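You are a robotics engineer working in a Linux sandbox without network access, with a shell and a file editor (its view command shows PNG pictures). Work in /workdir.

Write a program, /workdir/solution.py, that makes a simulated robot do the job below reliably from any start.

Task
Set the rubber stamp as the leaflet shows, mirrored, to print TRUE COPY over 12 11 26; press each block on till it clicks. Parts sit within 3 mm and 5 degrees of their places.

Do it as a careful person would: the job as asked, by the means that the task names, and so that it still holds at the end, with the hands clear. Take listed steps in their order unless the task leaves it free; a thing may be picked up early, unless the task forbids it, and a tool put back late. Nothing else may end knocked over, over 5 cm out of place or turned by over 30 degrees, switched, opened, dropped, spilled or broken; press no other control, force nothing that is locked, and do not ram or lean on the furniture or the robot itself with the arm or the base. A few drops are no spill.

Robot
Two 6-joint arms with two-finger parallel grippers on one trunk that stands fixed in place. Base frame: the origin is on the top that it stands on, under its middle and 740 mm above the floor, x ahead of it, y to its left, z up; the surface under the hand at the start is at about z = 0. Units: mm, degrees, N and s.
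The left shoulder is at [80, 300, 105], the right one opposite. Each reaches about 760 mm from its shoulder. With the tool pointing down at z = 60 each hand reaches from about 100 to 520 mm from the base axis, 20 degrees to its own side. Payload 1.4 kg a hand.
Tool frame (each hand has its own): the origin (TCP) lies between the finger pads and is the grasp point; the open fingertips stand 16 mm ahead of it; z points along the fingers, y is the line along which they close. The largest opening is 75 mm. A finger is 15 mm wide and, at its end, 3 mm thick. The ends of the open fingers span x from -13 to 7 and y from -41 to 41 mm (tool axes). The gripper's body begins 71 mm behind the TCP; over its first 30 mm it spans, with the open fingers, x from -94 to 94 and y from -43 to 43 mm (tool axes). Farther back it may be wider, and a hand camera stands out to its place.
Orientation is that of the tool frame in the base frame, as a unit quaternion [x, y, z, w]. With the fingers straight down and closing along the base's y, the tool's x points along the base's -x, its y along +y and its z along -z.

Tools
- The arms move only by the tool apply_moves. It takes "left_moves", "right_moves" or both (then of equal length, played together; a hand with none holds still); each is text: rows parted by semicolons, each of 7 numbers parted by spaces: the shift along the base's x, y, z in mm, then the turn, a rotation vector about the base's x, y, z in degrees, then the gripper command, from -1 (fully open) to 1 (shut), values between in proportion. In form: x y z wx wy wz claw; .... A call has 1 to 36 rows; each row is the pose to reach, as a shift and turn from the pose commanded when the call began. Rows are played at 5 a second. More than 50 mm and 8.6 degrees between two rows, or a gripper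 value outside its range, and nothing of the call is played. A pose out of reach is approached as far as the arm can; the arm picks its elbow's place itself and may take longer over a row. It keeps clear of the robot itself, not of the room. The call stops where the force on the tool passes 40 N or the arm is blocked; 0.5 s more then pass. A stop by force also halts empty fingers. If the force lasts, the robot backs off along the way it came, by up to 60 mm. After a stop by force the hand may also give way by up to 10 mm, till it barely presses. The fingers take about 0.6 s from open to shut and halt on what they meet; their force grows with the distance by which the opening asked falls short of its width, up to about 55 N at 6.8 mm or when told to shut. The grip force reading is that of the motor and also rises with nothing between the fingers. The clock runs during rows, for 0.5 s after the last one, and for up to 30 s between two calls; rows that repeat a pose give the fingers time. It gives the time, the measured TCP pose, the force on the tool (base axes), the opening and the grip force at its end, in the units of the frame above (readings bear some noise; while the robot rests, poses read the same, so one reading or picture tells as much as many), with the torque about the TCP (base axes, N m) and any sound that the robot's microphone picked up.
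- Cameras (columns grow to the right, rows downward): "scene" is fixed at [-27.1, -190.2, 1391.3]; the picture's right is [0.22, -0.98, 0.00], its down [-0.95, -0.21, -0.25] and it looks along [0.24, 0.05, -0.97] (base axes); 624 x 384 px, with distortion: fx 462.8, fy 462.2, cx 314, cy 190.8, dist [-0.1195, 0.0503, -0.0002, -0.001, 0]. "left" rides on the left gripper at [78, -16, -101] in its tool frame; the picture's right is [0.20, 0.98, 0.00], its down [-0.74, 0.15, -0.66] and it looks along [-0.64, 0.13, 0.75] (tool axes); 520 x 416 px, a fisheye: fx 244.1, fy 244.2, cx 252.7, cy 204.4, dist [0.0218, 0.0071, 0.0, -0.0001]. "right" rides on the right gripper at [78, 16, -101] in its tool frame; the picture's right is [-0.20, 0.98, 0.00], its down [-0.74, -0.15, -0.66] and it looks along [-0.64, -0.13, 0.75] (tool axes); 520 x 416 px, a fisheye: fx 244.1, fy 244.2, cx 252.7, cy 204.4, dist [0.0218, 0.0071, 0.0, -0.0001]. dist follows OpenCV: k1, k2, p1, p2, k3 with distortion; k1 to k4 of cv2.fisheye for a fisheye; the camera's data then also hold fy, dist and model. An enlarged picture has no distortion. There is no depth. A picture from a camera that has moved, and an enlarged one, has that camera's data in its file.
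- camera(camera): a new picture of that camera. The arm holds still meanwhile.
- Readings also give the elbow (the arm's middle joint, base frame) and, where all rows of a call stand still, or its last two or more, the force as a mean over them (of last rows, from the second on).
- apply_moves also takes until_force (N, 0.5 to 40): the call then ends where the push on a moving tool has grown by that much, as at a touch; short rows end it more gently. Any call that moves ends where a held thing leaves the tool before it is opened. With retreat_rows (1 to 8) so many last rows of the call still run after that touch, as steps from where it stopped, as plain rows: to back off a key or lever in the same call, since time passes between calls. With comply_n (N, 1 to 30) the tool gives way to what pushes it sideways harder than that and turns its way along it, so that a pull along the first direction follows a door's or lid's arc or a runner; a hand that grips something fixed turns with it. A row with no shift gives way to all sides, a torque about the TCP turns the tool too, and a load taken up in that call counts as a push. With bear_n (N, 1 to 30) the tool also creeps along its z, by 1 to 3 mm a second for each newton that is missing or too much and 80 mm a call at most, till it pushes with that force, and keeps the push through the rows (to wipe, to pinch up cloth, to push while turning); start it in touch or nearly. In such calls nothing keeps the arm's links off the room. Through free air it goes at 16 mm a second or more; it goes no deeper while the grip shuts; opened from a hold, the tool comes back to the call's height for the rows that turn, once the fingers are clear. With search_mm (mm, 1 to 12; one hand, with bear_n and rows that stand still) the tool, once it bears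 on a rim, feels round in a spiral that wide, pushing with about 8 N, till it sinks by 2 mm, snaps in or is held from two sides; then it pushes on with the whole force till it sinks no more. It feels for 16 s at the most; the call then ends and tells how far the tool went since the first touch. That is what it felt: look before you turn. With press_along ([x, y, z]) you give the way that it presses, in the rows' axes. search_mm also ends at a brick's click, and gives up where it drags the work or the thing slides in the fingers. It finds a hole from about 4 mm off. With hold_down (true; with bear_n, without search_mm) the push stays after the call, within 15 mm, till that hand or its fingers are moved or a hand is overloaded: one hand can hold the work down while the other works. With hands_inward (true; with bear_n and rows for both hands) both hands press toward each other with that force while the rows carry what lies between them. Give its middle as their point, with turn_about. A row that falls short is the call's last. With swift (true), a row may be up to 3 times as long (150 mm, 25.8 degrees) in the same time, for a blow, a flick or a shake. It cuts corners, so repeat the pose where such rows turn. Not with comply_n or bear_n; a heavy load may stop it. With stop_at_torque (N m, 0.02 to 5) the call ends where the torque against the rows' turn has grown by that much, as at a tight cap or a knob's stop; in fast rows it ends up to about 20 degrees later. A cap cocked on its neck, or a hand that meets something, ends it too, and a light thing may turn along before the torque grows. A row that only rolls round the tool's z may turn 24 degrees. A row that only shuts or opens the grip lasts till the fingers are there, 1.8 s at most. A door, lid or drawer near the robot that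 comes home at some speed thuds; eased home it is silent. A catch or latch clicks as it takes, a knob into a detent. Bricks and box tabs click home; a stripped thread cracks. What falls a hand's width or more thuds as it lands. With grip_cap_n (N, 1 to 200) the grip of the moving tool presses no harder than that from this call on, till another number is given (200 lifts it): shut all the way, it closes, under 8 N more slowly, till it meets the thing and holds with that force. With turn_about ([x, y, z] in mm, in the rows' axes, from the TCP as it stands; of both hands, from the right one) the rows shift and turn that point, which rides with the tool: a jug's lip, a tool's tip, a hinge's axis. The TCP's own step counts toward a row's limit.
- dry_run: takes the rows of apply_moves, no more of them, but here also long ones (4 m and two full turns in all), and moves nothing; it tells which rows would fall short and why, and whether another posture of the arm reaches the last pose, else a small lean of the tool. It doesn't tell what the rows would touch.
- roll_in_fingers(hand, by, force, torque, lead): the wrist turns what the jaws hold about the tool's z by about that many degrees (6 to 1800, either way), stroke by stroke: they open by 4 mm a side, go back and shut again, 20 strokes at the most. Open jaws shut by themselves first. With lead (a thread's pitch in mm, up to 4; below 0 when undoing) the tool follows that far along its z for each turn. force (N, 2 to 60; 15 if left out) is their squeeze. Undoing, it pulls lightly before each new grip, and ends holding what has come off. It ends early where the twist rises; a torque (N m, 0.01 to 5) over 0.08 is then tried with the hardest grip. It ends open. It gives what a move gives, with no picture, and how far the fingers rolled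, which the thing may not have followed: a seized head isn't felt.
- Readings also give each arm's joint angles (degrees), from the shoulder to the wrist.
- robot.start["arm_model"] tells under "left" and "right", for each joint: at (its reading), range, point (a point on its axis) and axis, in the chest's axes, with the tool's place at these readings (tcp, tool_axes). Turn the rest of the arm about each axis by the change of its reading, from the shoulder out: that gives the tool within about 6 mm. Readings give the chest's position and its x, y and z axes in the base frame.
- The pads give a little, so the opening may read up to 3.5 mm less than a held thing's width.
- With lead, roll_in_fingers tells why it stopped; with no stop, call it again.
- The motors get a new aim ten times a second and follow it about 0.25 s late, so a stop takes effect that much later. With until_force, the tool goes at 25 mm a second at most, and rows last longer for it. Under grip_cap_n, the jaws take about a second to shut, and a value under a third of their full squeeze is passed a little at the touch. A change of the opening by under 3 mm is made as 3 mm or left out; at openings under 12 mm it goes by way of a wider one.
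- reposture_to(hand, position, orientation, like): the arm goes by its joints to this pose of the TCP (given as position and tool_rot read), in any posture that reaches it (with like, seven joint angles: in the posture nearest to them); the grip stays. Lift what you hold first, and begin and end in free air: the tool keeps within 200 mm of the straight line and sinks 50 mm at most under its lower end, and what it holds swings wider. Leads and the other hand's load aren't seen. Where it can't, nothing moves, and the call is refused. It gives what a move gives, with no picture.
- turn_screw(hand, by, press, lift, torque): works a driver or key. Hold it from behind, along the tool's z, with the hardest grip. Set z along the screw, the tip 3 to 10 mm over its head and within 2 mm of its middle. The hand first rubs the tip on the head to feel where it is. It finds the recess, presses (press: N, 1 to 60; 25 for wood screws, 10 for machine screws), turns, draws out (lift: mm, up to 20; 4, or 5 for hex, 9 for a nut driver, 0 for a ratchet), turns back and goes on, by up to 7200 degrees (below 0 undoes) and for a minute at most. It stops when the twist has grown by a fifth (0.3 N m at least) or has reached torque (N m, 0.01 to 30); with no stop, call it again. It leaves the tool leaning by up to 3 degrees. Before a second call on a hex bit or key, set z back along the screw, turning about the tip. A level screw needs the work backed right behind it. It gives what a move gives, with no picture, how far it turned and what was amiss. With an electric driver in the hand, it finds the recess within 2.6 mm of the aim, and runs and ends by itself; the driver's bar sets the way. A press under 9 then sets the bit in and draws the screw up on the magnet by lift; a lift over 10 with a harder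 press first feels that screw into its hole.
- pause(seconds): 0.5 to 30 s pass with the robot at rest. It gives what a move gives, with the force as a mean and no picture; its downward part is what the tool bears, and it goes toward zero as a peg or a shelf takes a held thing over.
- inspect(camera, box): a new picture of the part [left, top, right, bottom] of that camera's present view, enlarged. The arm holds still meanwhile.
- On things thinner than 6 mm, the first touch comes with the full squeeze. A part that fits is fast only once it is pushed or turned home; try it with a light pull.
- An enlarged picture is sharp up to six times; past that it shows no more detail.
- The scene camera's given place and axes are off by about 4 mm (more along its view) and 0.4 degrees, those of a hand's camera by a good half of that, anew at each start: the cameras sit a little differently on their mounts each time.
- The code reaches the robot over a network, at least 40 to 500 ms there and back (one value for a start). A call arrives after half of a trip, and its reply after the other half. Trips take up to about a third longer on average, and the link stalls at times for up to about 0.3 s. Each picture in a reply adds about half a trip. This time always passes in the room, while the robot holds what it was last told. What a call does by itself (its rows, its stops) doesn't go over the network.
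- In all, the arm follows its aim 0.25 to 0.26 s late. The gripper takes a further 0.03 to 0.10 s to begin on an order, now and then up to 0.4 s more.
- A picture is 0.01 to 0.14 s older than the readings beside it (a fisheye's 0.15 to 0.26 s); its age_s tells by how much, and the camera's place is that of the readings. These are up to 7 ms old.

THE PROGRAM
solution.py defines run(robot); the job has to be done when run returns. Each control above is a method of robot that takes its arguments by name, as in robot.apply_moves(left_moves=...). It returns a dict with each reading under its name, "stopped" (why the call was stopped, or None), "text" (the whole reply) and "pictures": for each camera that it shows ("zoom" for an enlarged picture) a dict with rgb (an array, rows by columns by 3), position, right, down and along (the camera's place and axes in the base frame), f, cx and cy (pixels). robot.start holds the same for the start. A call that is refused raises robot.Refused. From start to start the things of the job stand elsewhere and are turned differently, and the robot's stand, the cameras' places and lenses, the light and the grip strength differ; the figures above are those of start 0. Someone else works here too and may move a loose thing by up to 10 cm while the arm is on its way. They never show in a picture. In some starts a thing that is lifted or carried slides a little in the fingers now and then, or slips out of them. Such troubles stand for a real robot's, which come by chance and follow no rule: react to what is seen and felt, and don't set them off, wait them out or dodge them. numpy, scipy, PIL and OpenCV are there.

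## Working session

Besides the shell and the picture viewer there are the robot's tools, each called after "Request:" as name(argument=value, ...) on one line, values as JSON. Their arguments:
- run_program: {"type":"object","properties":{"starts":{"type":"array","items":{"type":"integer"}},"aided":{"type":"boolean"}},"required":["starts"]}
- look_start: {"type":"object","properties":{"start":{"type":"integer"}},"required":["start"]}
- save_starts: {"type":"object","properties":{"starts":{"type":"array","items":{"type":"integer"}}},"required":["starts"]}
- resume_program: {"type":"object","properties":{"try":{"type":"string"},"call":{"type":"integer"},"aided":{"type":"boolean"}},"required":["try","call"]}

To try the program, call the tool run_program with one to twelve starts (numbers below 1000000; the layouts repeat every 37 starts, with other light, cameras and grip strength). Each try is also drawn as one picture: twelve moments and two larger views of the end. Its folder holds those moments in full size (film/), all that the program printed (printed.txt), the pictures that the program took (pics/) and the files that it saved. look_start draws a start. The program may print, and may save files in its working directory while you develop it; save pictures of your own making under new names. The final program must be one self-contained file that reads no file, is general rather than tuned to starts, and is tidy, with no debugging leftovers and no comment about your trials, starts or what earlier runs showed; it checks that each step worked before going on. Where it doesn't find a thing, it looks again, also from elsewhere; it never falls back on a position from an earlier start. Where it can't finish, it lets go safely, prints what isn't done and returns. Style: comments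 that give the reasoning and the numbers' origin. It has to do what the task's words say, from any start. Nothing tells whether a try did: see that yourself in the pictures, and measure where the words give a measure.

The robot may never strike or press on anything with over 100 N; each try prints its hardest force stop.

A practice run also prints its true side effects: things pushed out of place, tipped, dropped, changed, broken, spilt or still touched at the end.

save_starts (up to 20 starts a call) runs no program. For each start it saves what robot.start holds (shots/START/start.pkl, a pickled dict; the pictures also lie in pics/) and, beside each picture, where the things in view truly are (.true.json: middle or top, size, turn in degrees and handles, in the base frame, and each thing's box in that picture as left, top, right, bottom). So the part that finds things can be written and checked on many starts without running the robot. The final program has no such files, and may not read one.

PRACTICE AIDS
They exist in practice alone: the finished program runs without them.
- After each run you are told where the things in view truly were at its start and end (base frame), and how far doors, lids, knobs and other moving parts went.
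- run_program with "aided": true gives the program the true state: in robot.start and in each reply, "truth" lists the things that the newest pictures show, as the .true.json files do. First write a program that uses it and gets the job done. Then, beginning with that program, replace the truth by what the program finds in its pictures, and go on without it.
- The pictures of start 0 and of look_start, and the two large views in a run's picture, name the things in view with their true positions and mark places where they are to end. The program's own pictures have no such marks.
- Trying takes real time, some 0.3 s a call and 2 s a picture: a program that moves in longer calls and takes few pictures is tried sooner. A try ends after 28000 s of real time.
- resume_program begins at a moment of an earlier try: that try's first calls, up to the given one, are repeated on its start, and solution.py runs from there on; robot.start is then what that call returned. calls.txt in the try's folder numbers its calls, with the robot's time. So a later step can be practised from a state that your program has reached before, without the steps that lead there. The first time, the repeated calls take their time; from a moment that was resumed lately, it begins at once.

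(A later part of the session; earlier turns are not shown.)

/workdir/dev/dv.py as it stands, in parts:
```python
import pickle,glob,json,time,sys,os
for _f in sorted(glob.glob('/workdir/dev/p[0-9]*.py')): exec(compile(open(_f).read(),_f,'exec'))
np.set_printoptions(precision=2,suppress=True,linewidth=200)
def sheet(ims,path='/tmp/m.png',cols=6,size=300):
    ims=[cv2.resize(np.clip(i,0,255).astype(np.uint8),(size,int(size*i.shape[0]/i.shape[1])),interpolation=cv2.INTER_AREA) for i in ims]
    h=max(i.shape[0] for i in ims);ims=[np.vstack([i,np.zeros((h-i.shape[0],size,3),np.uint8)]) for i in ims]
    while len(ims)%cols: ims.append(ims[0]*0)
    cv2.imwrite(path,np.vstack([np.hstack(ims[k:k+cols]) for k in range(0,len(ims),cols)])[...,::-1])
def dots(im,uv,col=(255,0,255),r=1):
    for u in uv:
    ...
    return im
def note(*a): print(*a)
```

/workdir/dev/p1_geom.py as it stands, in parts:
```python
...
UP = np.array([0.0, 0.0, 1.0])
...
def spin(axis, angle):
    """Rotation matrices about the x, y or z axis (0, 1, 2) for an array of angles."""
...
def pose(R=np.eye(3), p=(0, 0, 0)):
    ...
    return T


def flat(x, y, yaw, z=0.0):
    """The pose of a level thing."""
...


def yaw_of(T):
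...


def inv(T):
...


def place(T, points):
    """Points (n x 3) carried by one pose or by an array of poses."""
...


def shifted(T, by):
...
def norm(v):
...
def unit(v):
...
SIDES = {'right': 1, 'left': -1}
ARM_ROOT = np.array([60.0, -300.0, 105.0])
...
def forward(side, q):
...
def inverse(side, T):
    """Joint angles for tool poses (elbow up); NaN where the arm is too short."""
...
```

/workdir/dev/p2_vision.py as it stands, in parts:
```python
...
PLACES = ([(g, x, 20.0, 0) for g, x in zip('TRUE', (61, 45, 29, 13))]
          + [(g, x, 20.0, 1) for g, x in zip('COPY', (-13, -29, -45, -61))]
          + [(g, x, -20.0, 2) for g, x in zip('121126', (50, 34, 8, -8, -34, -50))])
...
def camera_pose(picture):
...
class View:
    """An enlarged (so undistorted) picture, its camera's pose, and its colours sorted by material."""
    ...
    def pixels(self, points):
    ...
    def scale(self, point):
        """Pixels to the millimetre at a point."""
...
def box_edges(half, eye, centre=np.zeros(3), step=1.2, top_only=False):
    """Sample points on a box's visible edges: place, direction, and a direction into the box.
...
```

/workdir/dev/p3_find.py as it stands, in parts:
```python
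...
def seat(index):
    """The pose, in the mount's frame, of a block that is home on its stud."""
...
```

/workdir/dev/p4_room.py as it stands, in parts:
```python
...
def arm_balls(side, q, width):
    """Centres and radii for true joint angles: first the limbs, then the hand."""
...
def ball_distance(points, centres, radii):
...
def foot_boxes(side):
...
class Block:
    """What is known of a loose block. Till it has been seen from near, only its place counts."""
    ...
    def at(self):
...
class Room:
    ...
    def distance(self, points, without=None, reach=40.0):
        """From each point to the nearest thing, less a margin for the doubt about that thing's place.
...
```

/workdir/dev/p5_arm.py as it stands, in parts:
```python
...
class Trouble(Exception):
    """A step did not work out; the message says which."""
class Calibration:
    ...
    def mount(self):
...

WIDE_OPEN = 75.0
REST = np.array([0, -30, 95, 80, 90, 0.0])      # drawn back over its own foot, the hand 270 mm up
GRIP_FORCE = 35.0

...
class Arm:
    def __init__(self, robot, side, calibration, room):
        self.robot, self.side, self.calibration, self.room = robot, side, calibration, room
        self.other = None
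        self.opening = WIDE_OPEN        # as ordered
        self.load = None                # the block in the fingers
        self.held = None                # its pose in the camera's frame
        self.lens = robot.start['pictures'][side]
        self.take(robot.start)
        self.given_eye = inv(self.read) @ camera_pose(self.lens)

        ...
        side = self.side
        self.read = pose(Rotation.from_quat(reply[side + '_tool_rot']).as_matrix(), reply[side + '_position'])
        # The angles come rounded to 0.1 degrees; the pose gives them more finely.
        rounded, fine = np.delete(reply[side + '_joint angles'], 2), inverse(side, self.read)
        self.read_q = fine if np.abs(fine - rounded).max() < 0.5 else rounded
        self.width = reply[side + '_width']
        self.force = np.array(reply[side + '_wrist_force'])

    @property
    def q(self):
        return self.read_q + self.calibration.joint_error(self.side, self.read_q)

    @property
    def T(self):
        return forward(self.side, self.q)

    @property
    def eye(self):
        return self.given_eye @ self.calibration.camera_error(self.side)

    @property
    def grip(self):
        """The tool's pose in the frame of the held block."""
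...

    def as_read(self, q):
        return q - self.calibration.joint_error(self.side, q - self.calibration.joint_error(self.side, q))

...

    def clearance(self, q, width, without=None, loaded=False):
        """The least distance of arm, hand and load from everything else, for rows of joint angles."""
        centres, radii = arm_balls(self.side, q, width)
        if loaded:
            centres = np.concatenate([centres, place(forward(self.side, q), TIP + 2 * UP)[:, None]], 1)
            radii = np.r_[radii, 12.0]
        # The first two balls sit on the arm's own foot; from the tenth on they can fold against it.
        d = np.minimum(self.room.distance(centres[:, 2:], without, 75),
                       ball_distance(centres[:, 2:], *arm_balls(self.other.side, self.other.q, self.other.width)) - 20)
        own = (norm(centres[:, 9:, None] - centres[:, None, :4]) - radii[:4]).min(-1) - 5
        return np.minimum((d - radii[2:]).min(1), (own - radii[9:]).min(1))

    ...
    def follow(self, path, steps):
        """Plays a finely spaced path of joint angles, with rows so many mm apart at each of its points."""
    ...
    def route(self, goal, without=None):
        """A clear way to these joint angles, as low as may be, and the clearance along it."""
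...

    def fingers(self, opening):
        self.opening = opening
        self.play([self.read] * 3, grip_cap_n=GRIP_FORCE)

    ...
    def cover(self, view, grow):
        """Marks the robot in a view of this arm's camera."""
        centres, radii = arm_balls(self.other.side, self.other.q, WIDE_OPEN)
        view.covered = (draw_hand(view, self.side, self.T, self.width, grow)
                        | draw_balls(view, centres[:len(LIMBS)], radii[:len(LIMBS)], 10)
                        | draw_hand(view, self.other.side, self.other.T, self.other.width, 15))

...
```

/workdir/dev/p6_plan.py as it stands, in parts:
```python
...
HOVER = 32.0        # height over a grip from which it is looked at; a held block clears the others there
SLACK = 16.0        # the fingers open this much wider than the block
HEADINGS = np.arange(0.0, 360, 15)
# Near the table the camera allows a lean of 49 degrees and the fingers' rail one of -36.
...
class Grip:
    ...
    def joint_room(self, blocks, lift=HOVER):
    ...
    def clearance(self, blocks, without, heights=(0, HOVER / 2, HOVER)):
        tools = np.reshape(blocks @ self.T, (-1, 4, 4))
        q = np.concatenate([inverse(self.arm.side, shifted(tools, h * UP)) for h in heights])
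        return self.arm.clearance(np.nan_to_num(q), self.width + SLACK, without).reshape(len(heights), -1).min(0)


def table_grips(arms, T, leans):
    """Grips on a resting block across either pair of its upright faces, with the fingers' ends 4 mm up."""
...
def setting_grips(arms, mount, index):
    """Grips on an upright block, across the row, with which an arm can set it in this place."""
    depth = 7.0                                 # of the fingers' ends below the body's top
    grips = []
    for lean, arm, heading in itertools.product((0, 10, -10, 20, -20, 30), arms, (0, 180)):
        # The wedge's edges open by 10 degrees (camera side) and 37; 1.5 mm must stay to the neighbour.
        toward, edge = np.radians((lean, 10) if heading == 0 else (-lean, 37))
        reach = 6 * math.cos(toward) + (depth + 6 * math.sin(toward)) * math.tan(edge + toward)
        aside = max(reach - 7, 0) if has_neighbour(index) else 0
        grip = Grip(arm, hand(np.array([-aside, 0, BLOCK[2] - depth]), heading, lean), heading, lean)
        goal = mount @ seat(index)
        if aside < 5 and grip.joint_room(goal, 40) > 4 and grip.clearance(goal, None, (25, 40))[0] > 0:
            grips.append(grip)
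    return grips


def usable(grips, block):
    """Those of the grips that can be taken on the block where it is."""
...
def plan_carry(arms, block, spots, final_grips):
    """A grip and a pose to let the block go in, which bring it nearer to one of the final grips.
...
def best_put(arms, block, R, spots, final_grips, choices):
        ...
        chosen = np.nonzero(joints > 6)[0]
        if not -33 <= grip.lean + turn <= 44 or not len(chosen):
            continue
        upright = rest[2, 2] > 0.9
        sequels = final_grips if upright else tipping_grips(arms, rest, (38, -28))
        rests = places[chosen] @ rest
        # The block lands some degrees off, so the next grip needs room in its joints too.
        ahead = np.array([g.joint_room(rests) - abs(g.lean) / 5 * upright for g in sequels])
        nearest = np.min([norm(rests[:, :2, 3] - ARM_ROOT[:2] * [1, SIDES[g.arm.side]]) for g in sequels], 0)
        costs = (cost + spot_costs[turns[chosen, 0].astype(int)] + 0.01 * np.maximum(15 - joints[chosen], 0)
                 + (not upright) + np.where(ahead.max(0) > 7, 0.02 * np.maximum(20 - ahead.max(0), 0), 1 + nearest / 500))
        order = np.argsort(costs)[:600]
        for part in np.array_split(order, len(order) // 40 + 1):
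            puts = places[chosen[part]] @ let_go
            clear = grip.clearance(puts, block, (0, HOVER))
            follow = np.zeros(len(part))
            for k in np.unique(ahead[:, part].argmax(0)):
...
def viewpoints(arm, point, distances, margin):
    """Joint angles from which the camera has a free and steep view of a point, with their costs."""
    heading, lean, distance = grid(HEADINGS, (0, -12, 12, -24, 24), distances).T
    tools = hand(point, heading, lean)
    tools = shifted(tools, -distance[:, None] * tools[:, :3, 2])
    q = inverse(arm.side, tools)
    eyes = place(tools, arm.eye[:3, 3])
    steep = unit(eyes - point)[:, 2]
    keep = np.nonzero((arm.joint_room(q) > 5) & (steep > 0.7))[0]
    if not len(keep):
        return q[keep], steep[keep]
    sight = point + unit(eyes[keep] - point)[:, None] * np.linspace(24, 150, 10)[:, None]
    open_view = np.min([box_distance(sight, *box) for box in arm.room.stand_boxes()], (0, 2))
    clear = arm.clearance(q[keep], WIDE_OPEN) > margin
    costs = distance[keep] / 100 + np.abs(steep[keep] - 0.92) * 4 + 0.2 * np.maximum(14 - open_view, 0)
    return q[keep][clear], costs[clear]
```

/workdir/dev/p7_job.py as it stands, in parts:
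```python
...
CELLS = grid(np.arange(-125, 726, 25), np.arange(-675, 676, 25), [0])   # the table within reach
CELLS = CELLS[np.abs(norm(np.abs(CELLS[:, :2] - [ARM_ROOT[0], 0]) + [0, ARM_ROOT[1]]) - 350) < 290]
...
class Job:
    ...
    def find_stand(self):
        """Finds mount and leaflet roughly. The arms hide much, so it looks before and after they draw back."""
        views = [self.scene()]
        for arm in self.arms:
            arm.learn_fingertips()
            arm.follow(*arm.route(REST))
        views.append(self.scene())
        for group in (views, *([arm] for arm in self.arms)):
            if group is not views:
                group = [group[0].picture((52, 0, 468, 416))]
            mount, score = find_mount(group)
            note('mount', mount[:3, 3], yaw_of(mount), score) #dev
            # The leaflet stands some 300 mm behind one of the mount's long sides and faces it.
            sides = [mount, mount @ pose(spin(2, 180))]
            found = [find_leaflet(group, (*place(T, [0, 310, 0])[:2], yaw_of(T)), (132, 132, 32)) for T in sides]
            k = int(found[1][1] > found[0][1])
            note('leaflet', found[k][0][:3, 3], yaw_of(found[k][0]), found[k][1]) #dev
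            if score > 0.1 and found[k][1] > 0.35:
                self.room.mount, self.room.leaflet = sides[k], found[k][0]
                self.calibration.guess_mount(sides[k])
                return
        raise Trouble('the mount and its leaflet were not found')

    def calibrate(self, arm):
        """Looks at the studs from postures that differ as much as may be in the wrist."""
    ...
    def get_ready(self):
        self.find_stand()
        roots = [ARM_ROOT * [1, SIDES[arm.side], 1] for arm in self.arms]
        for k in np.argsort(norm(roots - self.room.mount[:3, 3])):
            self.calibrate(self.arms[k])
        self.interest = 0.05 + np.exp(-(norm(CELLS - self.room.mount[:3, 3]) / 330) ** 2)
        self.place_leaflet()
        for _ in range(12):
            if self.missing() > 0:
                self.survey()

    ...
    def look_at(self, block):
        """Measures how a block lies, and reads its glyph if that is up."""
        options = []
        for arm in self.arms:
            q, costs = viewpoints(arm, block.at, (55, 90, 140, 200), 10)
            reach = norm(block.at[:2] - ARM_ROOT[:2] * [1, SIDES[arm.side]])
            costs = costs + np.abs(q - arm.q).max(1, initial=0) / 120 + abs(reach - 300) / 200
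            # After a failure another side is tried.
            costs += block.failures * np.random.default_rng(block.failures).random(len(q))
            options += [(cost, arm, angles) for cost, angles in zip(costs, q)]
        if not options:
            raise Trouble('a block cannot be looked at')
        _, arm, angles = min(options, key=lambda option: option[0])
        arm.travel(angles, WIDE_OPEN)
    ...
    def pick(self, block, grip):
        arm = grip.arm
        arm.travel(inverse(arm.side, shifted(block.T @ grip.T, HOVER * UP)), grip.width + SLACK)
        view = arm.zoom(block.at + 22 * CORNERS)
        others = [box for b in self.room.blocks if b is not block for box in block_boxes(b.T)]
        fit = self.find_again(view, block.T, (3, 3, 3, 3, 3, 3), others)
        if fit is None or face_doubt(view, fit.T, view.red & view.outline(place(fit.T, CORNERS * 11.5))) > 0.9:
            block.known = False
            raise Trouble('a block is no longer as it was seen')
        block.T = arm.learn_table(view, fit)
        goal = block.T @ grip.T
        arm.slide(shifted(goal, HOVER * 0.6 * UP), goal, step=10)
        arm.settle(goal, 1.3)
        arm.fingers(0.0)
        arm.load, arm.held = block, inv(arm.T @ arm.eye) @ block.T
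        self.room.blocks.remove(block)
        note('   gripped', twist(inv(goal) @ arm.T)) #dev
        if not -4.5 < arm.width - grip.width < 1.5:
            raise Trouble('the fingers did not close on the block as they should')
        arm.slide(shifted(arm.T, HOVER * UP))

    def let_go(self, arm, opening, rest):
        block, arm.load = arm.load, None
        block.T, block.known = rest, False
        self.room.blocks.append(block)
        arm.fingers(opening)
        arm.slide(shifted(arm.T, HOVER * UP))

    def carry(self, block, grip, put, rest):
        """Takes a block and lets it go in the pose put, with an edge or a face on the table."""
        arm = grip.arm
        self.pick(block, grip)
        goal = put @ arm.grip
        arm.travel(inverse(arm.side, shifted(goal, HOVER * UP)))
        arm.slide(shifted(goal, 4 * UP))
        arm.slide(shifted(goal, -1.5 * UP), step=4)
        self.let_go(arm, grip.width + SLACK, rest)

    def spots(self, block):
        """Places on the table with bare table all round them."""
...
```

View /tmp/m.png

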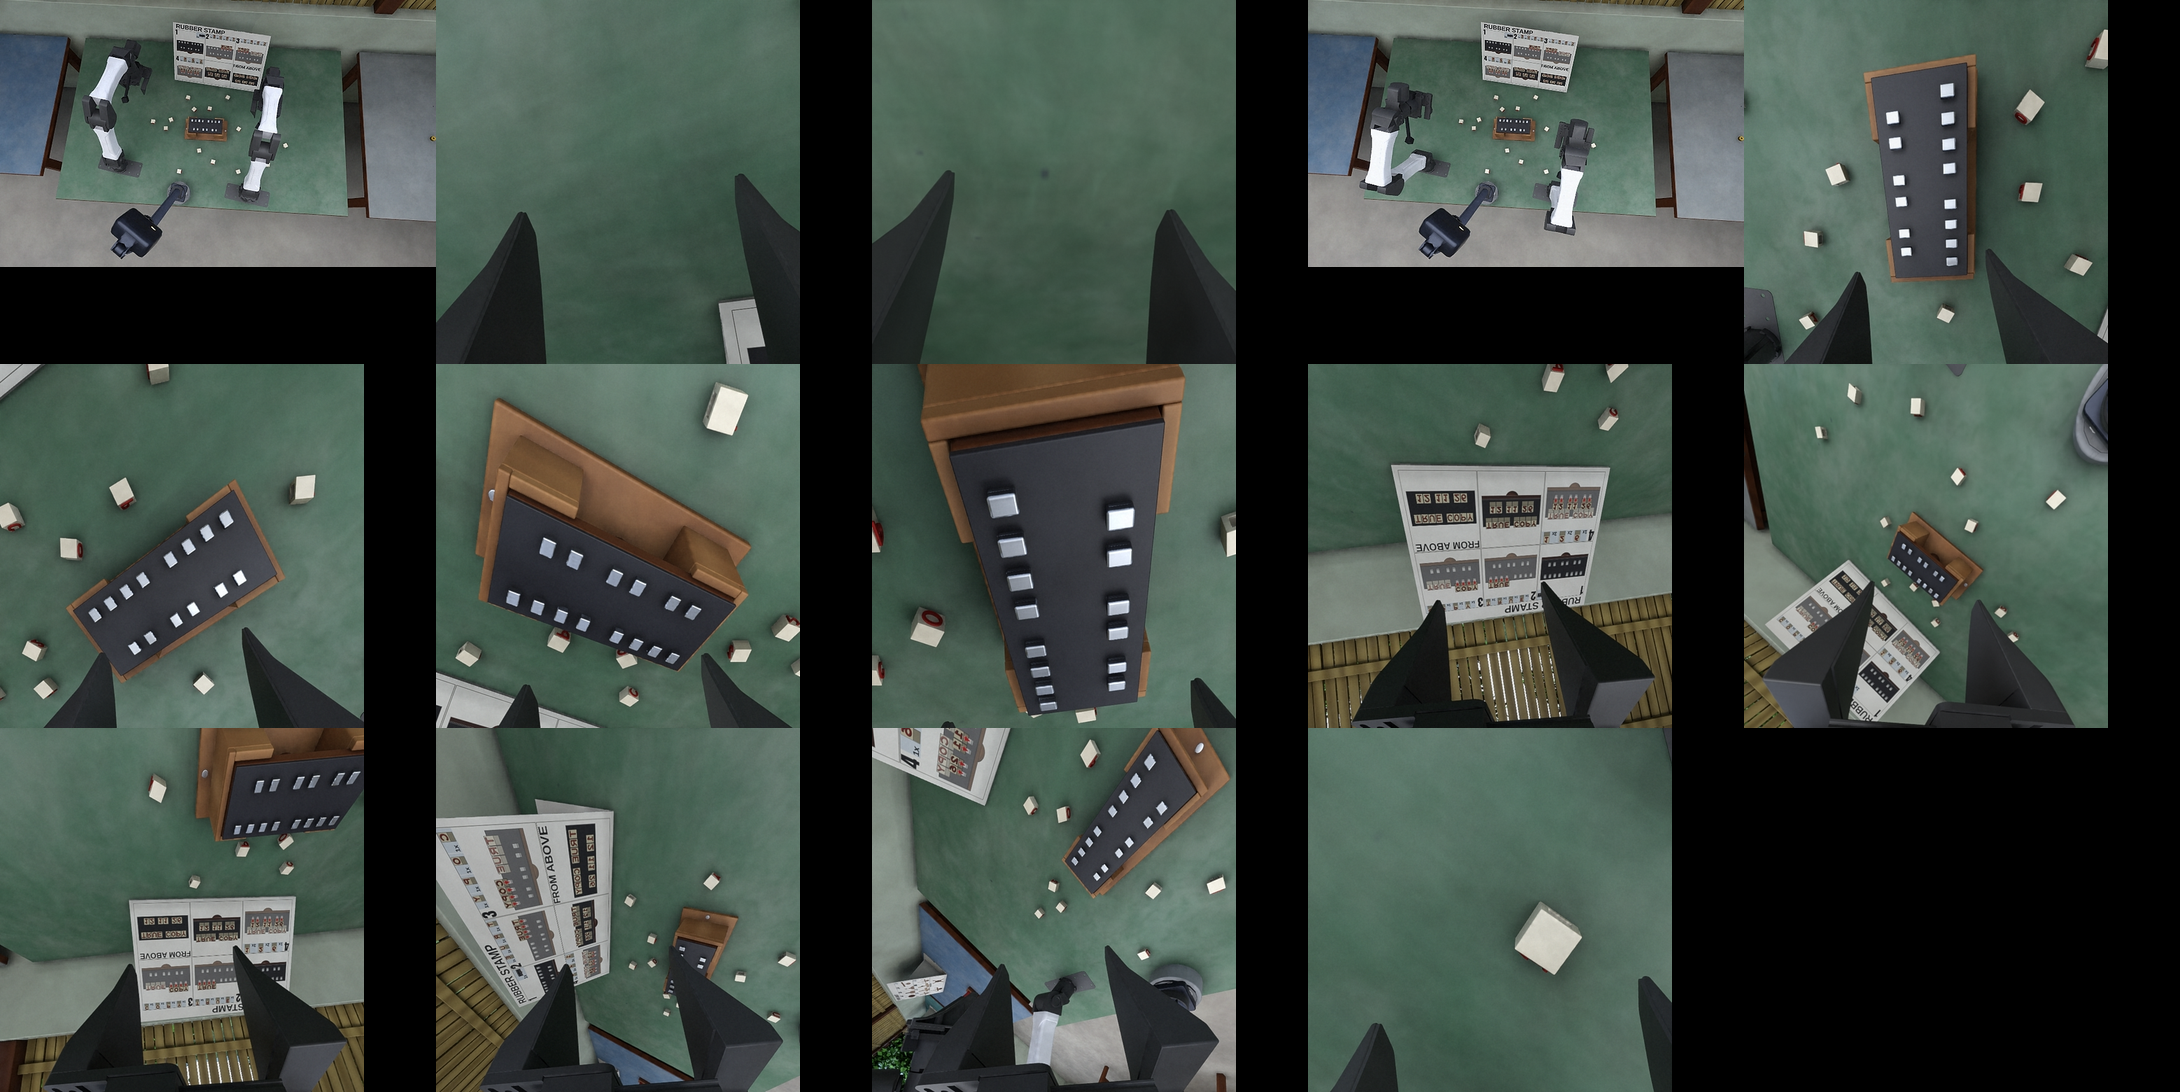

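```bash
cd /workdir/dev; python3 - <<'EOF'
s=open('p5_arm.py').read()
s=s.replace('''        d = np.minimum(self.room.distance(centres[:, 2:], without, 75),
                       ball_distance(centres[:, 2:], *arm_balls(self.other.side, self.other.q, self.other.width)) - 20)
''','''        d = np.minimum(self.room.distance(centres[:, 2:], without, 75),
                       ball_distance(centres[:, 2:], *arm_balls(self.other.side, REST, WIDE_OPEN)) - 20)
''').replace('''"""The least distance of arm, hand and load from everything else, for rows of joint angles."""''','''"""The least distance of arm, hand and load from everything else, for rows of joint angles.

        The other arm counts as at rest, for that is where it goes before this one moves.
        """''')
open('p5_arm.py','w').write(s)
EOF
cat > kin.py <<'EOF'
exec(open('dv.py').read())
quiet=True
def note(*a):
    if not quiet: print(*a)
class Fake: pass
NAMES={'one':'1','two':'2','six':'6'}
def setup(st):
    f=Fake(); f.start=pickle.load(open(f'../shots/{st}/start.pkl','rb')); job=Job(f)
    things={}
    for c in ('scene','left','right'):
        for t in json.load(open(f'../shots/{st}/pics/000_{c}.true.json'))['things']: things[t['name'],tuple(t['centre'])]=t
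    for t in things.values():
        c=t['centre']
        if t['name']=='stamp mount': job.room.mount=flat(c[0],c[1],t['yaw'],82)
        elif t['name']=='leaflet': job.room.leaflet=flat(c[0],c[1],t['yaw'])
        elif 'block' in t['name']:
            b=Block(c); b.T=pose(spin(2,t['yaw']+180)@spin(1,-90),(c[0],c[1],7.5)); b.known=True
            w=t['name'].split()[1]; b.true=NAMES.get(w,w.upper()); job.room.blocks.append(b)
    job.bare[:]=(job.room.distance(CELLS+[0,0,30])>5)&(CELLS[:,0]<700)
    for a in job.arms: a.read_q=REST.copy()
    return job
def go(arm,T,loaded=False,without=None):
    q=inverse(arm.side,T); arm.other.read_q=REST.copy(); arm.load=loaded or None
    arm.route(q,without); arm.read_q=q; arm.load=None
def sim(st):
    job=setup(st); room=job.room; n=0; fails=[]; t=time.time()
    for index,(g,*_) in enumerate(PLACES):
        final=setting_grips(job.arms,room.mount,index)
        if not final: fails.append(('nofinal',index)); continue
        for it in range(40):
            c=[b for b in room.blocks if b.glyph==g] or sorted([b for b in room.blocks if b.glyph is None and b.failures<1],key=lambda b:b.at[1])
            if not c: fails.append(('none',g)); break
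            b=c[0]
            try:
                if b.glyph==g:
                    u=usable(final,b)
                    if u:
                        go(u[0].arm,shifted(b.T@u[0].T,HOVER*UP)); room.blocks.remove(b)
                        go(u[0].arm,shifted(room.mount@seat(index)@u[0].T,40*UP),True); room.filled.add(index); break
                p=plan_carry(job.arms,b,job.spots(b),final)
                if p is None:
                    fails.append(('noplan',b.true,b.at.round().tolist(),round(yaw_of(b.T@pose(spin(1,90)))+180)%360,b.upright)); b.failures+=1
                    if b.glyph: break
                    continue
                go(p[0].arm,shifted(b.T@p[0].T,HOVER*UP)); room.blocks.remove(b)
                go(p[0].arm,shifted(p[1]@p[0].T,HOVER*UP),True)
                b.T=p[2]; room.blocks.append(b); n+=1
                if b.upright: b.glyph=b.true
            except Trouble as e:
                fails.append((str(e),b.at.round().tolist())); b.failures+=1
                for a in job.arms: a.read_q=REST.copy()
                if b.glyph: break
        else: fails.append(('loop',g))
    print(st,'set',len(room.filled),'carries',n,'t',round(time.time()-t),fails,flush=True)
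if __name__=='__main__':
    for st in sys.argv[1:]: sim(int(st))
EOF
export OMP_NUM_THREADS=1 OPENBLAS_NUM_THREADS=1; (python3 kin.py 0 2 4 6 8 10 12 14 16 18 20 22 > /tmp/k1.txt 2>&1 &  python3 kin.py 1 3 5 7 9 11 13 15 17 19 21 23 > /tmp/k2.txt 2>&1; wait); cat /tmp/k1.txt /tmp/k2.txt
```

```text
0 set 13 carries 17 t 36 [('no clear way for the left arm', [154.0, -238.0, 8.0]), ('none', '1')]
2 set 11 carries 12 t 32 [('no clear way for the right arm', [282.0, -244.0, 8.0]), ('no clear way for the right arm', [179.0, -167.0, 8.0]), ('no clear way for the right arm', [134.0, -44.0, 8.0]), ('none', '2'), ('none', '1'), ('none', '2')]
4 set 12 carries 16 t 36 [('no clear way for the left arm', [177.0, -54.0, 8.0]), ('no clear way for the left arm', [76.0, 109.0, 8.0]), ('none', 'O'), ('none', '1')]
6 set 11 carries 18 t 38 [('no clear way for the right arm', [181.0, -230.0, 8.0]), ('no clear way for the right arm', [100.0, -150.0, 9.0]), ('noplan', 'E', [337.0, -100.0, 8.0], 270, np.False_), ('none', 'E'), ('none', 'C')]
8 set 11 carries 18 t 38 [('no clear way for the left arm', [425.0, -175.0, 8.0]), ('no clear way for the right arm', [204.0, -34.0, 8.0]), ('no clear way for the left arm', [178.0, 200.0, 8.0]), ('none', 'T'), ('none', 'R'), ('none', '1')]
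10 set 9 carries 12 t 24 [('noplan', '1', [-18.0, -231.0, 8.0], 63, np.False_), ('no clear way for the right arm', [132.0, -158.0, 8.0]), ('no clear way for the right arm', [373.0, -14.0, 8.0]), ('no clear way for the right arm', [123.0, 37.0, 8.0]), ('no clear way for the left arm', [150.0, 177.0, 8.0]), ('none', 'T'), ('none', 'C'), ('none', 'P'), ('none', '1'), ('none', '1')]
12 set 10 carries 17 t 42 [('no clear way for the left arm', [404.0, -49.0, 8.0]), ('no clear way for the right arm', [112.0, -31.0, 8.0]), ('none', 'R'), ('none', 'O'), ('none', 'Y'), ('none', '1')]
14 set 10 carries 15 t 34 [('no clear way for the left arm', [125.0, -175.0, 8.0]), ('no clear way for the left arm', [192.0, -165.0, 8.0]), ('no clear way for the right arm', [80.0, -134.0, 8.0]), ('none', 'C'), ('none', 'O'), ('none', '1'), ('none', '6')]
16 set 13 carries 18 t 21 [('noplan', 'E', [70.0, 23.0, 8.0], 341, np.False_), ('none', 'E')]
18 set 12 carries 18 t 33 [('noplan', 'R', [541.0, 142.0, 8.0], 251, np.False_), ('no clear way for the right arm', [225.0, 163.0, 8.0]), ('none', 'T'), ('none', 'R')]
20 set 13 carries 19 t 31 [('no clear way for the right arm', [214.0, -298.0, 8.0]), ('none', 'C')]
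22 set 12 carries 14 t 30 [('no clear way for the right arm', [167.0, -399.0, 8.0]), ('no clear way for the right arm', [143.0, -243.0, 8.0]), ('none', 'P'), ('none', '1')]
1 set 14 carries 19 t 39 []
3 set 10 carries 16 t 43 [('no clear way for the right arm', [197.0, -175.0, 8.0]), ('no clear way for the right arm', [425.0, 125.0, 8.0]), ('no clear way for the left arm', [240.0, 281.0, 8.0]), ('no clear way for the left arm', [177.0, 377.0, 8.0]), ('none', 'T'), ('none', 'C'), ('none', 'O'), ('none', '1')]
5 set 8 carries 19 t 24 [('nofinal', 0), ('nofinal', 1), ('nofinal', 2), ('nofinal', 3), ('no clear way for the left arm', [450.0, -175.0, 8.0]), ('none', 'C'), ('nofinal', 8)]
7 set 11 carries 15 t 28 [('noplan', 'P', [249.0, -109.0, 8.0], 58, np.False_), ('no clear way for the left arm', [377.0, 56.0, 8.0]), ('no clear way for the left arm', [206.0, 187.0, 8.0]), ('none', 'P'), ('none', 'Y'), ('none', '2')]
9 set 11 carries 17 t 40 [('no clear way for the left arm', [223.0, -245.0, 8.0]), ('no clear way for the right arm', [499.0, -200.0, 8.0]), ('no clear way for the left arm', [175.0, -175.0, 8.0]), ('none', 'C'), ('none', 'Y'), ('none', '6')]
11 set 13 carries 16 t 26 [('no clear way for the right arm', [184.0, -281.0, 8.0]), ('none', 'C')]
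13 set 13 carries 16 t 29 [('no clear way for the right arm', [261.0, -240.0, 8.0]), ('none', '1')]
15 set 13 carries 18 t 37 [('no clear way for the left arm', [194.0, -217.0, 8.0]), ('none', '1')]
17 set 12 carries 15 t 23 [('no clear way for the right arm', [208.0, -272.0, 8.0]), ('noplan', 'R', [147.0, 289.0, 8.0], 271, np.False_), ('none', 'R'), ('none', '1')]
19 set 13 carries 16 t 25 [('no clear way for the right arm', [153.0, 30.0, 8.0]), ('none', 'E')]
21 set 11 carries 16 t 29 [('no clear way for the right arm', [187.0, -250.0, 8.0]), ('no clear way for the left arm', [403.0, 94.0, 8.0]), ('none', 'T'), ('none', 'U'), ('none', 'Y')]
23 set 13 carries 22 t 45 [('no clear way for the right arm', [181.0, -256.0, 8.0]), ('none', '1')]
```

```bash
cd /workdir/dev; cat > /tmp/a.py <<'EOF'
__name__='x'
exec(open('kin.py').read())
old=Arm.route
def route(self,goal,without=None):
    try: return old(self,goal,without)
    except Trouble:
        w=75
        for nm,q in (('start',self.q),('goal',goal)):
            c,r=arm_balls(self.side,q[None],w)
            d=self.room.distance(c[:,2:],None,75)[0]-r[2:]
            own=((norm(c[:, 9:, None] - c[:, None, :4]) - r[:4]).min(-1) - 5)[0]-r[9:]
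            print(nm,self.side,q,'room',round(d.min(),1),d.argmin()+2,'own',round(own.min(),1),own.argmin()+9,'load',self.load,'jr',self.joint_room(q).round(1))
        raise
Arm.route=route
sim(2); sim(3)
EOF
python3 - < /tmp/a.py
```

```text
start right [ 53.76 -27.76 144.52  69.71 129.56 100.09] room 19.4 46 own -0.8 46 load None jr 17.9
goal right [ 25.31  30.39  96.24  83.84 100.28 -16.88] room -0.4 30 own 64.1 63 load None jr 4.2
start right [ 17.68 -21.11 142.11  63.01  47.15 -95.9 ] room 22.7 42 own 28.2 27 load True jr 22.1
goal right [  0.89 -25.56 151.4   57.82  59.2   82.88] room 22.2 48 own 6.0 49 load True jr 23.6
start right [ 87.08 -24.28 147.04  22.56 117.2   33.44] room 29.3 27 own 74.2 63 load True jr 28.0
goal right [ 35.39 -12.64 143.33  46.08  59.15  96.28] room -9.1 29 own 61.9 49 load True jr 21.7
2 set 11 carries 12 t 27 [('no clear way for the right arm', [282.0, -244.0, 8.0]), ('no clear way for the right arm', [179.0, -167.0, 8.0]), ('no clear way for the right arm', [134.0, -44.0, 8.0]), ('none', '2'), ('none', '1'), ('none', '2')]
start right [ 13.85 -31.65 147.91  52.02  48.32 -72.67] room 35.6 31 own 32.1 62 load True jr 27.1
goal right [ -2.82 -24.79 150.98  56.11  59.08  85.55] room 31.0 48 own 10.7 49 load True jr 24.0
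start right [ 42.    46.48  61.81  41.85  57.49 -43.11] room 2.3 25 own 238.8 9 load True jr 46.2
goal right [  54.27   26.41   99.07   48.72  120.51 -101.32] room -8.7 49 own 197.7 9 load True jr 16.7
start left [-21.34 -40.54 151.96  48.06  51.34 -59.07] room 14.8 63 own 8.3 62 load True jr 23.0
goal left [-26.85   6.11 127.19  68.55  67.44  43.74] room 36.9 14 own 54.7 27 load True jr 19.4
start left [-78.25  -4.97 139.39  67.96  66.52  44.04] room 20.4 24 own 5.6 27 load True jr 20.0
goal left [ -76.68  -25.48  144.25   69.84   48.73 -102.93] room 16.6 46 own 2.7 46 load True jr 15.1
3 set 10 carries 16 t 35 [('no clear way for the right arm', [197.0, -175.0, 8.0]), ('no clear way for the right arm', [425.0, 125.0, 8.0]), ('no clear way for the left arm', [240.0, 281.0, 8.0]), ('no clear way for the left arm', [177.0, 377.0, 8.0]), ('none', 'T'), ('none', 'C'), ('none', 'O'), ('none', '1')]
```

```bash
cd /workdir/dev; python3 - <<'EOF'
import re
s=open('p5_arm.py').read()
a=s.index('    def route('); b=s.index('    def fingers(')
s=s[:a]+'''    def escapes(self, q):
        """Ways out from among the things, as lists of joint angles: up, up and outward, or drawn back."""
        T = forward(self.side, q)
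        outward = unit((T[:3, 3] - ARM_ROOT * [1, SIDES[self.side], 1]) * [1, 1, 0])

        def moved(up, out=0):
            angles = inverse(self.side, shifted(T, up * UP + out * outward))
            # Where the wrist cannot keep the hand's lean, the shoulder swings the whole arm up.
            return angles if self.joint_room(angles) > 4 else q + [0, (out - up) / 6, -out / 4, 0, 0, 0]
        ways = [[moved(up)] for up in (0, 30, 70, 120, 180)]
        ways += [[moved(20), moved(up, out)] for up, out in ((50, 60), (110, 130), (100, -70))]
        return ways + [[moved(up), np.r_[q[0], shoulder, REST[2:5], q[5]]] for up, shoulder in ((40, -30), (120, -10))]

    def route(self, goal):
        """A clear way to these joint angles, as short as may be, and how long its rows may be."""
        ways = [np.array([self.q, *a, *b[::-1], goal]) for a in self.escapes(self.q) for b in self.escapes(goal)]
        for corners in sorted(ways, key=lambda way: norm(np.diff(way, axis=0) * [5, 5, 4, 2, 2, 1]).sum()):
            if self.joint_room(corners).min() < min(3, self.joint_room(corners[[0, -1]]).min() - 0.1):
                continue
            path = np.concatenate([np.linspace(a, b, int(np.abs(b - a).max() / 1.5) + 2)
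                                   for a, b in zip(corners, corners[1:])])
            room = self.clearance(path, loaded=self.load is not None)
            gone = np.r_[0, np.cumsum(norm(np.diff(forward(self.side, path)[:, :3, 3], axis=0)))]
            # 12 mm cover the lag of a moving arm; near its ends the way may be as tight as they are.
            need = np.minimum(12, np.minimum(room[0] + 0.1 * gone, room[-1] + 0.1 * (gone[-1] - gone)) - 2)
            if (room >= need).all():
                return path, np.clip(np.minimum(10 + room, 12 + 0.6 * np.minimum(gone, gone[-1] - gone)), 12, 38)
        raise Trouble(f'no clear way for the {self.side} arm')

    def travel(self, goal):
        if np.abs(self.other.q - REST).max() > 12 and np.abs(goal - REST).max() > 12:
            self.other.travel(REST)
        self.follow(*self.route(goal))

'''+s[b:]
s=s.replace("def clearance(self, q, width, without=None, loaded=False):","def clearance(self, q, without=None, loaded=False):")
s=s.replace("centres, radii = arm_balls(self.side, q, width)\n        if loaded","centres, radii = arm_balls(self.side, q, OPEN)\n        if loaded")
s=s.replace("arm_balls(self.other.side, REST, WIDE_OPEN)","arm_balls(self.other.side, REST, OPEN)").replace("arm_balls(self.other.side, self.other.q, WIDE_OPEN)","arm_balls(self.other.side, self.other.q, OPEN)")
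s=s.replace("WIDE_OPEN = 75.0\n","WIDE_OPEN = 75.0\nOPEN = 35.0         # leaves 8 mm on each side of a block, and keeps the fingers off the other row\n")
s=s.replace("self.opening = WIDE_OPEN        # as ordered","self.opening = OPEN             # as ordered")
s=s.replace('''    def as_read(self, q):''','''    @property
    def root(self):
        return ARM_ROOT * [1, SIDES[self.side], 1]

    def as_read(self, q):''').replace("T[:3, 3] - ARM_ROOT * [1, SIDES[self.side], 1]","T[:3, 3] - self.root")
open('p5_arm.py','w').write(s)
s=open('p6_plan.py').read()
s=s.replace("SLACK = 16.0        # the fingers open this much wider than the block\n","").replace("self.width + SLACK, without","without").replace("q[keep], WIDE_OPEN)","q[keep])")
s=s.replace("ARM_ROOT[:2] * [1, SIDES[g.arm.side]]","g.arm.root[:2]").replace("(0, 10, -10, 20, -20, 30), arms","(0, 10, -10, 20, -20, 30, -30, 38, 45), arms")
open('p6_plan.py','w').write(s)
s=open('p7_job.py').read()
s=s.replace(", WIDE_OPEN)",")").replace(", grip.width + SLACK)",")").replace("self.let_go(arm, grip.width + SLACK, rest)","self.let_go(arm, rest)").replace("def let_go(self, arm, opening, rest)","def let_go(self, arm, rest)").replace("arm.fingers(opening)","arm.fingers(OPEN)")
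s=s.replace('''        roots = [ARM_ROOT * [1, SIDES[arm.side], 1] for arm in self.arms]
        for k in np.argsort(norm(roots - self.room.mount[:3, 3])):
            self.calibrate(self.arms[k])
''','''        for arm in sorted(self.arms, key=lambda arm: norm(arm.root - self.room.mount[:3, 3])):
            self.calibrate(arm)
''').replace("ARM_ROOT[:2] * [1, SIDES[arm.side]]","arm.root[:2]").replace("arm.follow(*arm.route(REST))","arm.travel(REST)")
open('p7_job.py','w').write(s)
s=open('kin.py').read()
s=s.replace("arm.route(q,without)","arm.route(q)")
open('kin.py','w').write(s)
EOF
cat > kall.sh <<'EOF'
export OMP_NUM_THREADS=1 OPENBLAS_NUM_THREADS=1; (python3 kin.py 0 2 4 6 8 10 12 14 16 18 20 22 > /tmp/k1.txt 2>&1 &  python3 kin.py 1 3 5 7 9 11 13 15 17 19 21 23 > /tmp/k2.txt 2>&1; wait); cat /tmp/k1.txt /tmp/k2.txt | sort -n | sed "s/, ('none', '.')//g; s/np.False_/lying/g; s/np.True_/upright/g; s/\.0//g"
EOF
bash kall.sh
```

```text
0 set 14 carries 19 t 35 []
1 set 14 carries 19 t 31 []
2 set 14 carries 15 t 16 []
3 set 12 carries 19 t 29 [('no clear way for the left arm', [197, -175, 9]), ('no clear way for the left arm', [240, 281, 8])]
4 set 12 carries 16 t 23 [('no clear way for the left arm', [177, -54, 8]), ('no clear way for the left arm', [128, 107, 8])]
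5 set 14 carries 20 t 15 []
6 set 13 carries 19 t 28 [('noplan', 'E', [337, -100, 8], 270, lying)]
7 set 12 carries 16 t 19 [('noplan', 'P', [249, -109, 8], 58, lying), ('no clear way for the left arm', [206, 187, 8])]
8 set 14 carries 20 t 27 []
9 set 13 carries 19 t 25 [('no clear way for the left arm', [223, -245, 8])]
10 set 13 carries 16 t 20 [('noplan', '1', [-18, -231, 8], 63, lying)]
11 set 14 carries 16 t 23 []
12 set 12 carries 20 t 31 [('none', 'R')]
13 set 13 carries 16 t 22 [('no clear way for the right arm', [261, -240, 8])]
14 set 12 carries 20 t 29 [('no clear way for the right arm', [250, 300, 8])]
15 set 13 carries 18 t 33 [('no clear way for the left arm', [194, -217, 8])]
16 set 13 carries 18 t 22 [('noplan', 'E', [70, 23, 8], 341, lying)]
17 set 13 carries 17 t 24 [('noplan', 'R', [147, 289, 8], 271, lying)]
18 set 13 carries 19 t 27 [('noplan', 'R', [541, 142, 8], 251, lying)]
19 set 14 carries 17 t 23 []
20 set 14 carries 20 t 22 []
21 set 13 carries 19 t 23 [('none', 'U')]
22 set 14 carries 16 t 23 []
23 set 14 carries 23 t 37 []
```

```bash
cd /workdir/dev; cat > /tmp/a.py <<'EOF'
__name__='x'
exec(open('kin.py').read())
old=Arm.route
def why(self,q,without=None):
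    c,r=arm_balls(self.side,q[None],OPEN)
    d=self.room.distance(c[:,2:],without,75)[0]-r[2:]
    own=((norm(c[:, 9:, None] - c[:, None, :4]) - r[:4]).min(-1) - 5)[0]-r[9:]
    oth=(ball_distance(c[:, 2:], *arm_balls(self.other.side, REST, OPEN)) - 20)[0]-r[2:]
    return f"{self.side} {q.round()} room {d.min():.1f} #{d.argmin()+2} at {c[0,d.argmin()+2].round()} own {own.min():.1f} #{own.argmin()+9} other {oth.min():.1f} jr {self.joint_room(q):.1f}"
def route(self,goal):
    try: return old(self,goal)
    except Trouble:
        print('start',why(self,self.q),self.load);print(' goal',why(self,goal))
        raise
Arm.route=route
for s in (3,4,13): sim(s)
for st,p in ((6,(337,-100)),(7,(249,-109)),(10,(-18,-231)),(16,(70,23)),(17,(147,289)),(18,(541,142))):
    job=setup(st); b=min(job.room.blocks,key=lambda b:norm(b.at[:2]-p)); print(st,b.at,'in mount',place(inv(job.room.mount),b.at),'in leaflet',place(inv(job.room.leaflet),b.at))
    gs=table_grips(job.arms,b.T,(0,12,-12,24,-24,36,45,-32))
    gs=[(g.clearance(b.T,b)[0],g) for g in gs if g.joint_room(b.T)>0]
    for c,g in sorted(gs,key=lambda x:-x[0])[:3]: print('   ',round(c,1),round(g.heading),g.lean,why(g.arm,inverse(g.arm.side,b.T@g.T),b))
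EOF
python3 - < /tmp/a.py
```

```text
start left [  0. -30.  95.  80.  90.   0.] room 180.3 #2 at [ 14. 300. 219.] own 69.8 #63 other 484.0 jr 8.0 None
 goal left [ 74.  60.  29.  81.  87. -15.] room 22.8 #12 at [ 216. -170.   43.] own 139.6 #63 other 9.8 jr 6.6
start left [ 31.  14.  84.  82.  90. 114.] room 31.7 #32 at [359.  85. 134.] own 181.0 #50 other 241.2 jr 4.2 None
 goal left [-21. -41. 152.  48.  51. -59.] room 14.8 #63 at [125. 373.  69.] own 8.3 #62 other 430.3 jr 23.0
3 set 12 carries 19 t 31 [('no clear way for the left arm', [197.0, -175.0, 9.0]), ('no clear way for the left arm', [240.0, 281.0, 8.0]), ('none', '1')]
start left [ 83.  19. 101.  54. 128.  80.] room 17.1 #63 at [ 33. -67.  81.] own 191.9 #9 other 121.9 jr 34.1 True
 goal left [ 95.  37.  82.  72. 118. -68.] room 24.2 #6 at [ 34.   1. 283.] own 192.7 #63 other 59.1 jr 16.4
start left [ 32.  -8. 140.  56.  59.  73.] room 7.0 #47 at [193. 127.  80.] own 65.3 #53 other 304.1 jr 31.8 True
 goal left [ 92.  -8. 130.  58. 126.  90.] room 8.4 #63 at [-19.  64.  87.] own 100.2 #56 other 241.1 jr 28.0
4 set 12 carries 16 t 25 [('no clear way for the left arm', [177.0, -54.0, 8.0]), ('no clear way for the left arm', [128.0, 107.0, 8.0]), ('none', '1'), ('none', '2')]
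start right [  6.  27. 101.  82.  81.  15.] room 31.2 #30 at [ 372. -231.   60.] own 72.8 #63 other 456.3 jr 5.6 True
 goal right [ -3. -38. 152.  37.  58. -44.] room 25.9 #63 at [ 152. -341.   72.] own 8.8 #63 other 454.1 jr 23.4
13 set 13 carries 16 t 22 [('no clear way for the right arm', [261.0, -240.0, 8.0]), ('none', '1')]
6 [ 337.  -100.     7.5] in mount [ 61.99  62.47 -74.5 ] in leaflet [ -32.27 -259.01    7.5 ]
    -0.7 180 -12 right [29. 37. 82. 71. 84. 29.] room -0.7 #12 at [332. -81.   8.] own 148.8 #63 other 337.2 jr 16.9
    -2.1 180 0 right [32. 27. 96. 58. 90. 32.] room -2.1 #15 at [332. -80.  12.] own 170.0 #63 other 324.7 jr 30.4
    -8.2 180 12 right [ 35.  17. 108.  45.  97.  35.] room -8.2 #27 at [328. -70.  71.] own 172.9 #63 other 315.5 jr 42.9
7 [ 249.  -109.     7.5] in mount [ 86.71 -63.41 -74.5 ] in leaflet [  88.94 -365.94    7.5 ]
    -5.9 -32 -32 right [ 73.  13. 127.  49. 121. -72.] room -5.9 #32 at [260. -93.   8.] own 141.3 #58 other 196.1 jr 38.8
    -5.9 -32 -24 right [ 69.   9. 127.  49. 113. -77.] room -5.9 #31 at [263. -95.  10.] own 141.4 #58 other 213.7 jr 39.5
    -6.0 238 24 right [ 44.  -9. 138.  28.  84. -13.] room -6.0 #32 at [ 265. -119.    8.] own 41.6 #63 other 305.8 jr 37.0
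10 [ -18.  -231.     7.5] in mount [ 329.39 -186.09  -74.5 ] in leaflet [ 292.92 -462.72    7.5 ]
    -4.1 243 -24 right [ 99.  -7. 145.  62.  76.  34.] room -4.1 #42 at [  19. -211.   28.] own 3.5 #56 other 284.5 jr 26.2
    -4.3 63 45 left [ 94.  34.  94.   9.  74. -16.] room 1.1 #21 at [  13. -223.   29.] own 222.3 #9 other 3.8 jr 72.2
    -7.4 -27 -32 right [147.  13. 131.  69.  93.  -5.] room 3.6 #14 at [ -29. -247.    6.] own -7.4 #63 other 376.8 jr 19.5
16 [70.  23.   7.5] in mount [-119.48 -189.13  -74.5 ] in leaflet [ -95.68 -496.41    7.5 ]
    -5.2 -19 45 right [ 71.  15. 117.  48.  45. -90.] room -5.2 #14 at [60.  6. 12.] own 177.0 #9 other 160.5 jr 27.8
    -5.6 161 -32 left [ 67.  31. 102.  69.  67.  44.] room -5.6 #31 at [59.  7. 11.] own 155.0 #63 other 165.3 jr 18.6
    -5.6 161 -32 right [ 64.  19. 119.  46.  58.  82.] room -5.6 #31 at [59.  7. 11.] own 176.5 #9 other 168.7 jr 35.8
17 [147.  289.    7.5] in mount [-267.37 -159.77  -74.5 ] in leaflet [-423.08 -435.03    7.5 ]
    -10.9 -179 -32 left [  2.  10. 134.  68.  88.   3.] room 3.6 #33 at [150. 270.   6.] own -10.9 #63 other 482.6 jr 20.2
    -13.8 91 -32 left [ 58.  -2. 146.  64. 106. -27.] room 1.3 #46 at [118. 252.  61.] own -6.6 #58 other 323.6 jr 24.4
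    -18.1 -179 -24 left [  3.   1. 138.  65.  89.   3.] room 3.5 #14 at [150. 308.   6.] own -17.0 #63 other 480.3 jr 23.1
18 [541.  142.    7.5] in mount [-71.59 103.93 -74.5 ] in leaflet [   6.6  -205.27    7.5 ]
    -2.6 161 12 left [18. 58. 41. 69. 90. -1.] room -2.6 #63 at [430. 163. 106.] own 167.9 #63 other 415.1 jr 19.1
    -24.3 161 24 left [18. 41. 73. 42. 90. -1.] room -24.3 #63 at [413. 169.  82.] own 221.0 #63 other 417.4 jr 46.1
    -52.1 161 36 left [18. 31. 94. 19. 89. -1.] room -52.1 #63 at [402. 173.  54.] own 219.3 #9 other 420.5 jr 68.8
```

```bash
cd /workdir/dev; cat > /tmp/a.py <<'EOF'
exec(open('dv.py').read())
ims=[]
for st,side in ((3,'left'),(12,'right'),(18,'left'),(21,'left'),(5,'right'),(10,'right'),(14,'left'),(8,'left'),(3,'mast'),(5,'mast'),(18,'mast'),(10,'mast')):
    R=pickle.load(open(f'../runs/008_start{st}/right_log.pkl','rb')); L=pickle.load(open(f'../runs/008_start{st}/left_log.pkl','rb'))
    c=np.array([8,0,30.]) if side=='mast' else np.array([60,-300*SIDES[side],60.])
    vs=[View(e['pic'],camera_pose(e['pic'])) for e in L if e['tag']=='tile']
    v=min(vs,key=lambda v:np.abs((v.pixels(c)-v.size/2)/v.size).max())
    k=4; im=cv2.resize(np.ascontiguousarray(v.rgb.astype(np.uint8)),None,fx=k,fy=k,interpolation=cv2.INTER_CUBIC)
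    im=(255*(im/255.)**0.6).astype(np.uint8)
    def P(p): return (v.pixels(p)+.5)*k-.5
    if side=='mast':
        for z in (0,40): dots(im,P(np.array([(8+45*np.cos(a),45*np.sin(a),z) for a in np.arange(0,6.28,.1)])),(255,0,255),1)
    else:
        for T,h in foot_boxes(side): dots(im,P(place(T,box_edges(h,np.array([1e3,1e3,1e3]),step=6,top_only=True)[:,0])),(255,0,255),1)
        cv2.circle(im,tuple(P(np.array([80,-300*SIDES[side],105.])).astype(int).tolist()),int(55*k*v.scale(c)),(0,255,255),1)
    u=P(c); h=int(130*k*v.scale(c)); ims.append(cv2.getRectSubPix(im,(2*h,2*h),tuple(map(float,u))))
sheet(ims,cols=4,size=450)
EOF
python3 - < /tmp/a.py
```

```text
(no output)
```

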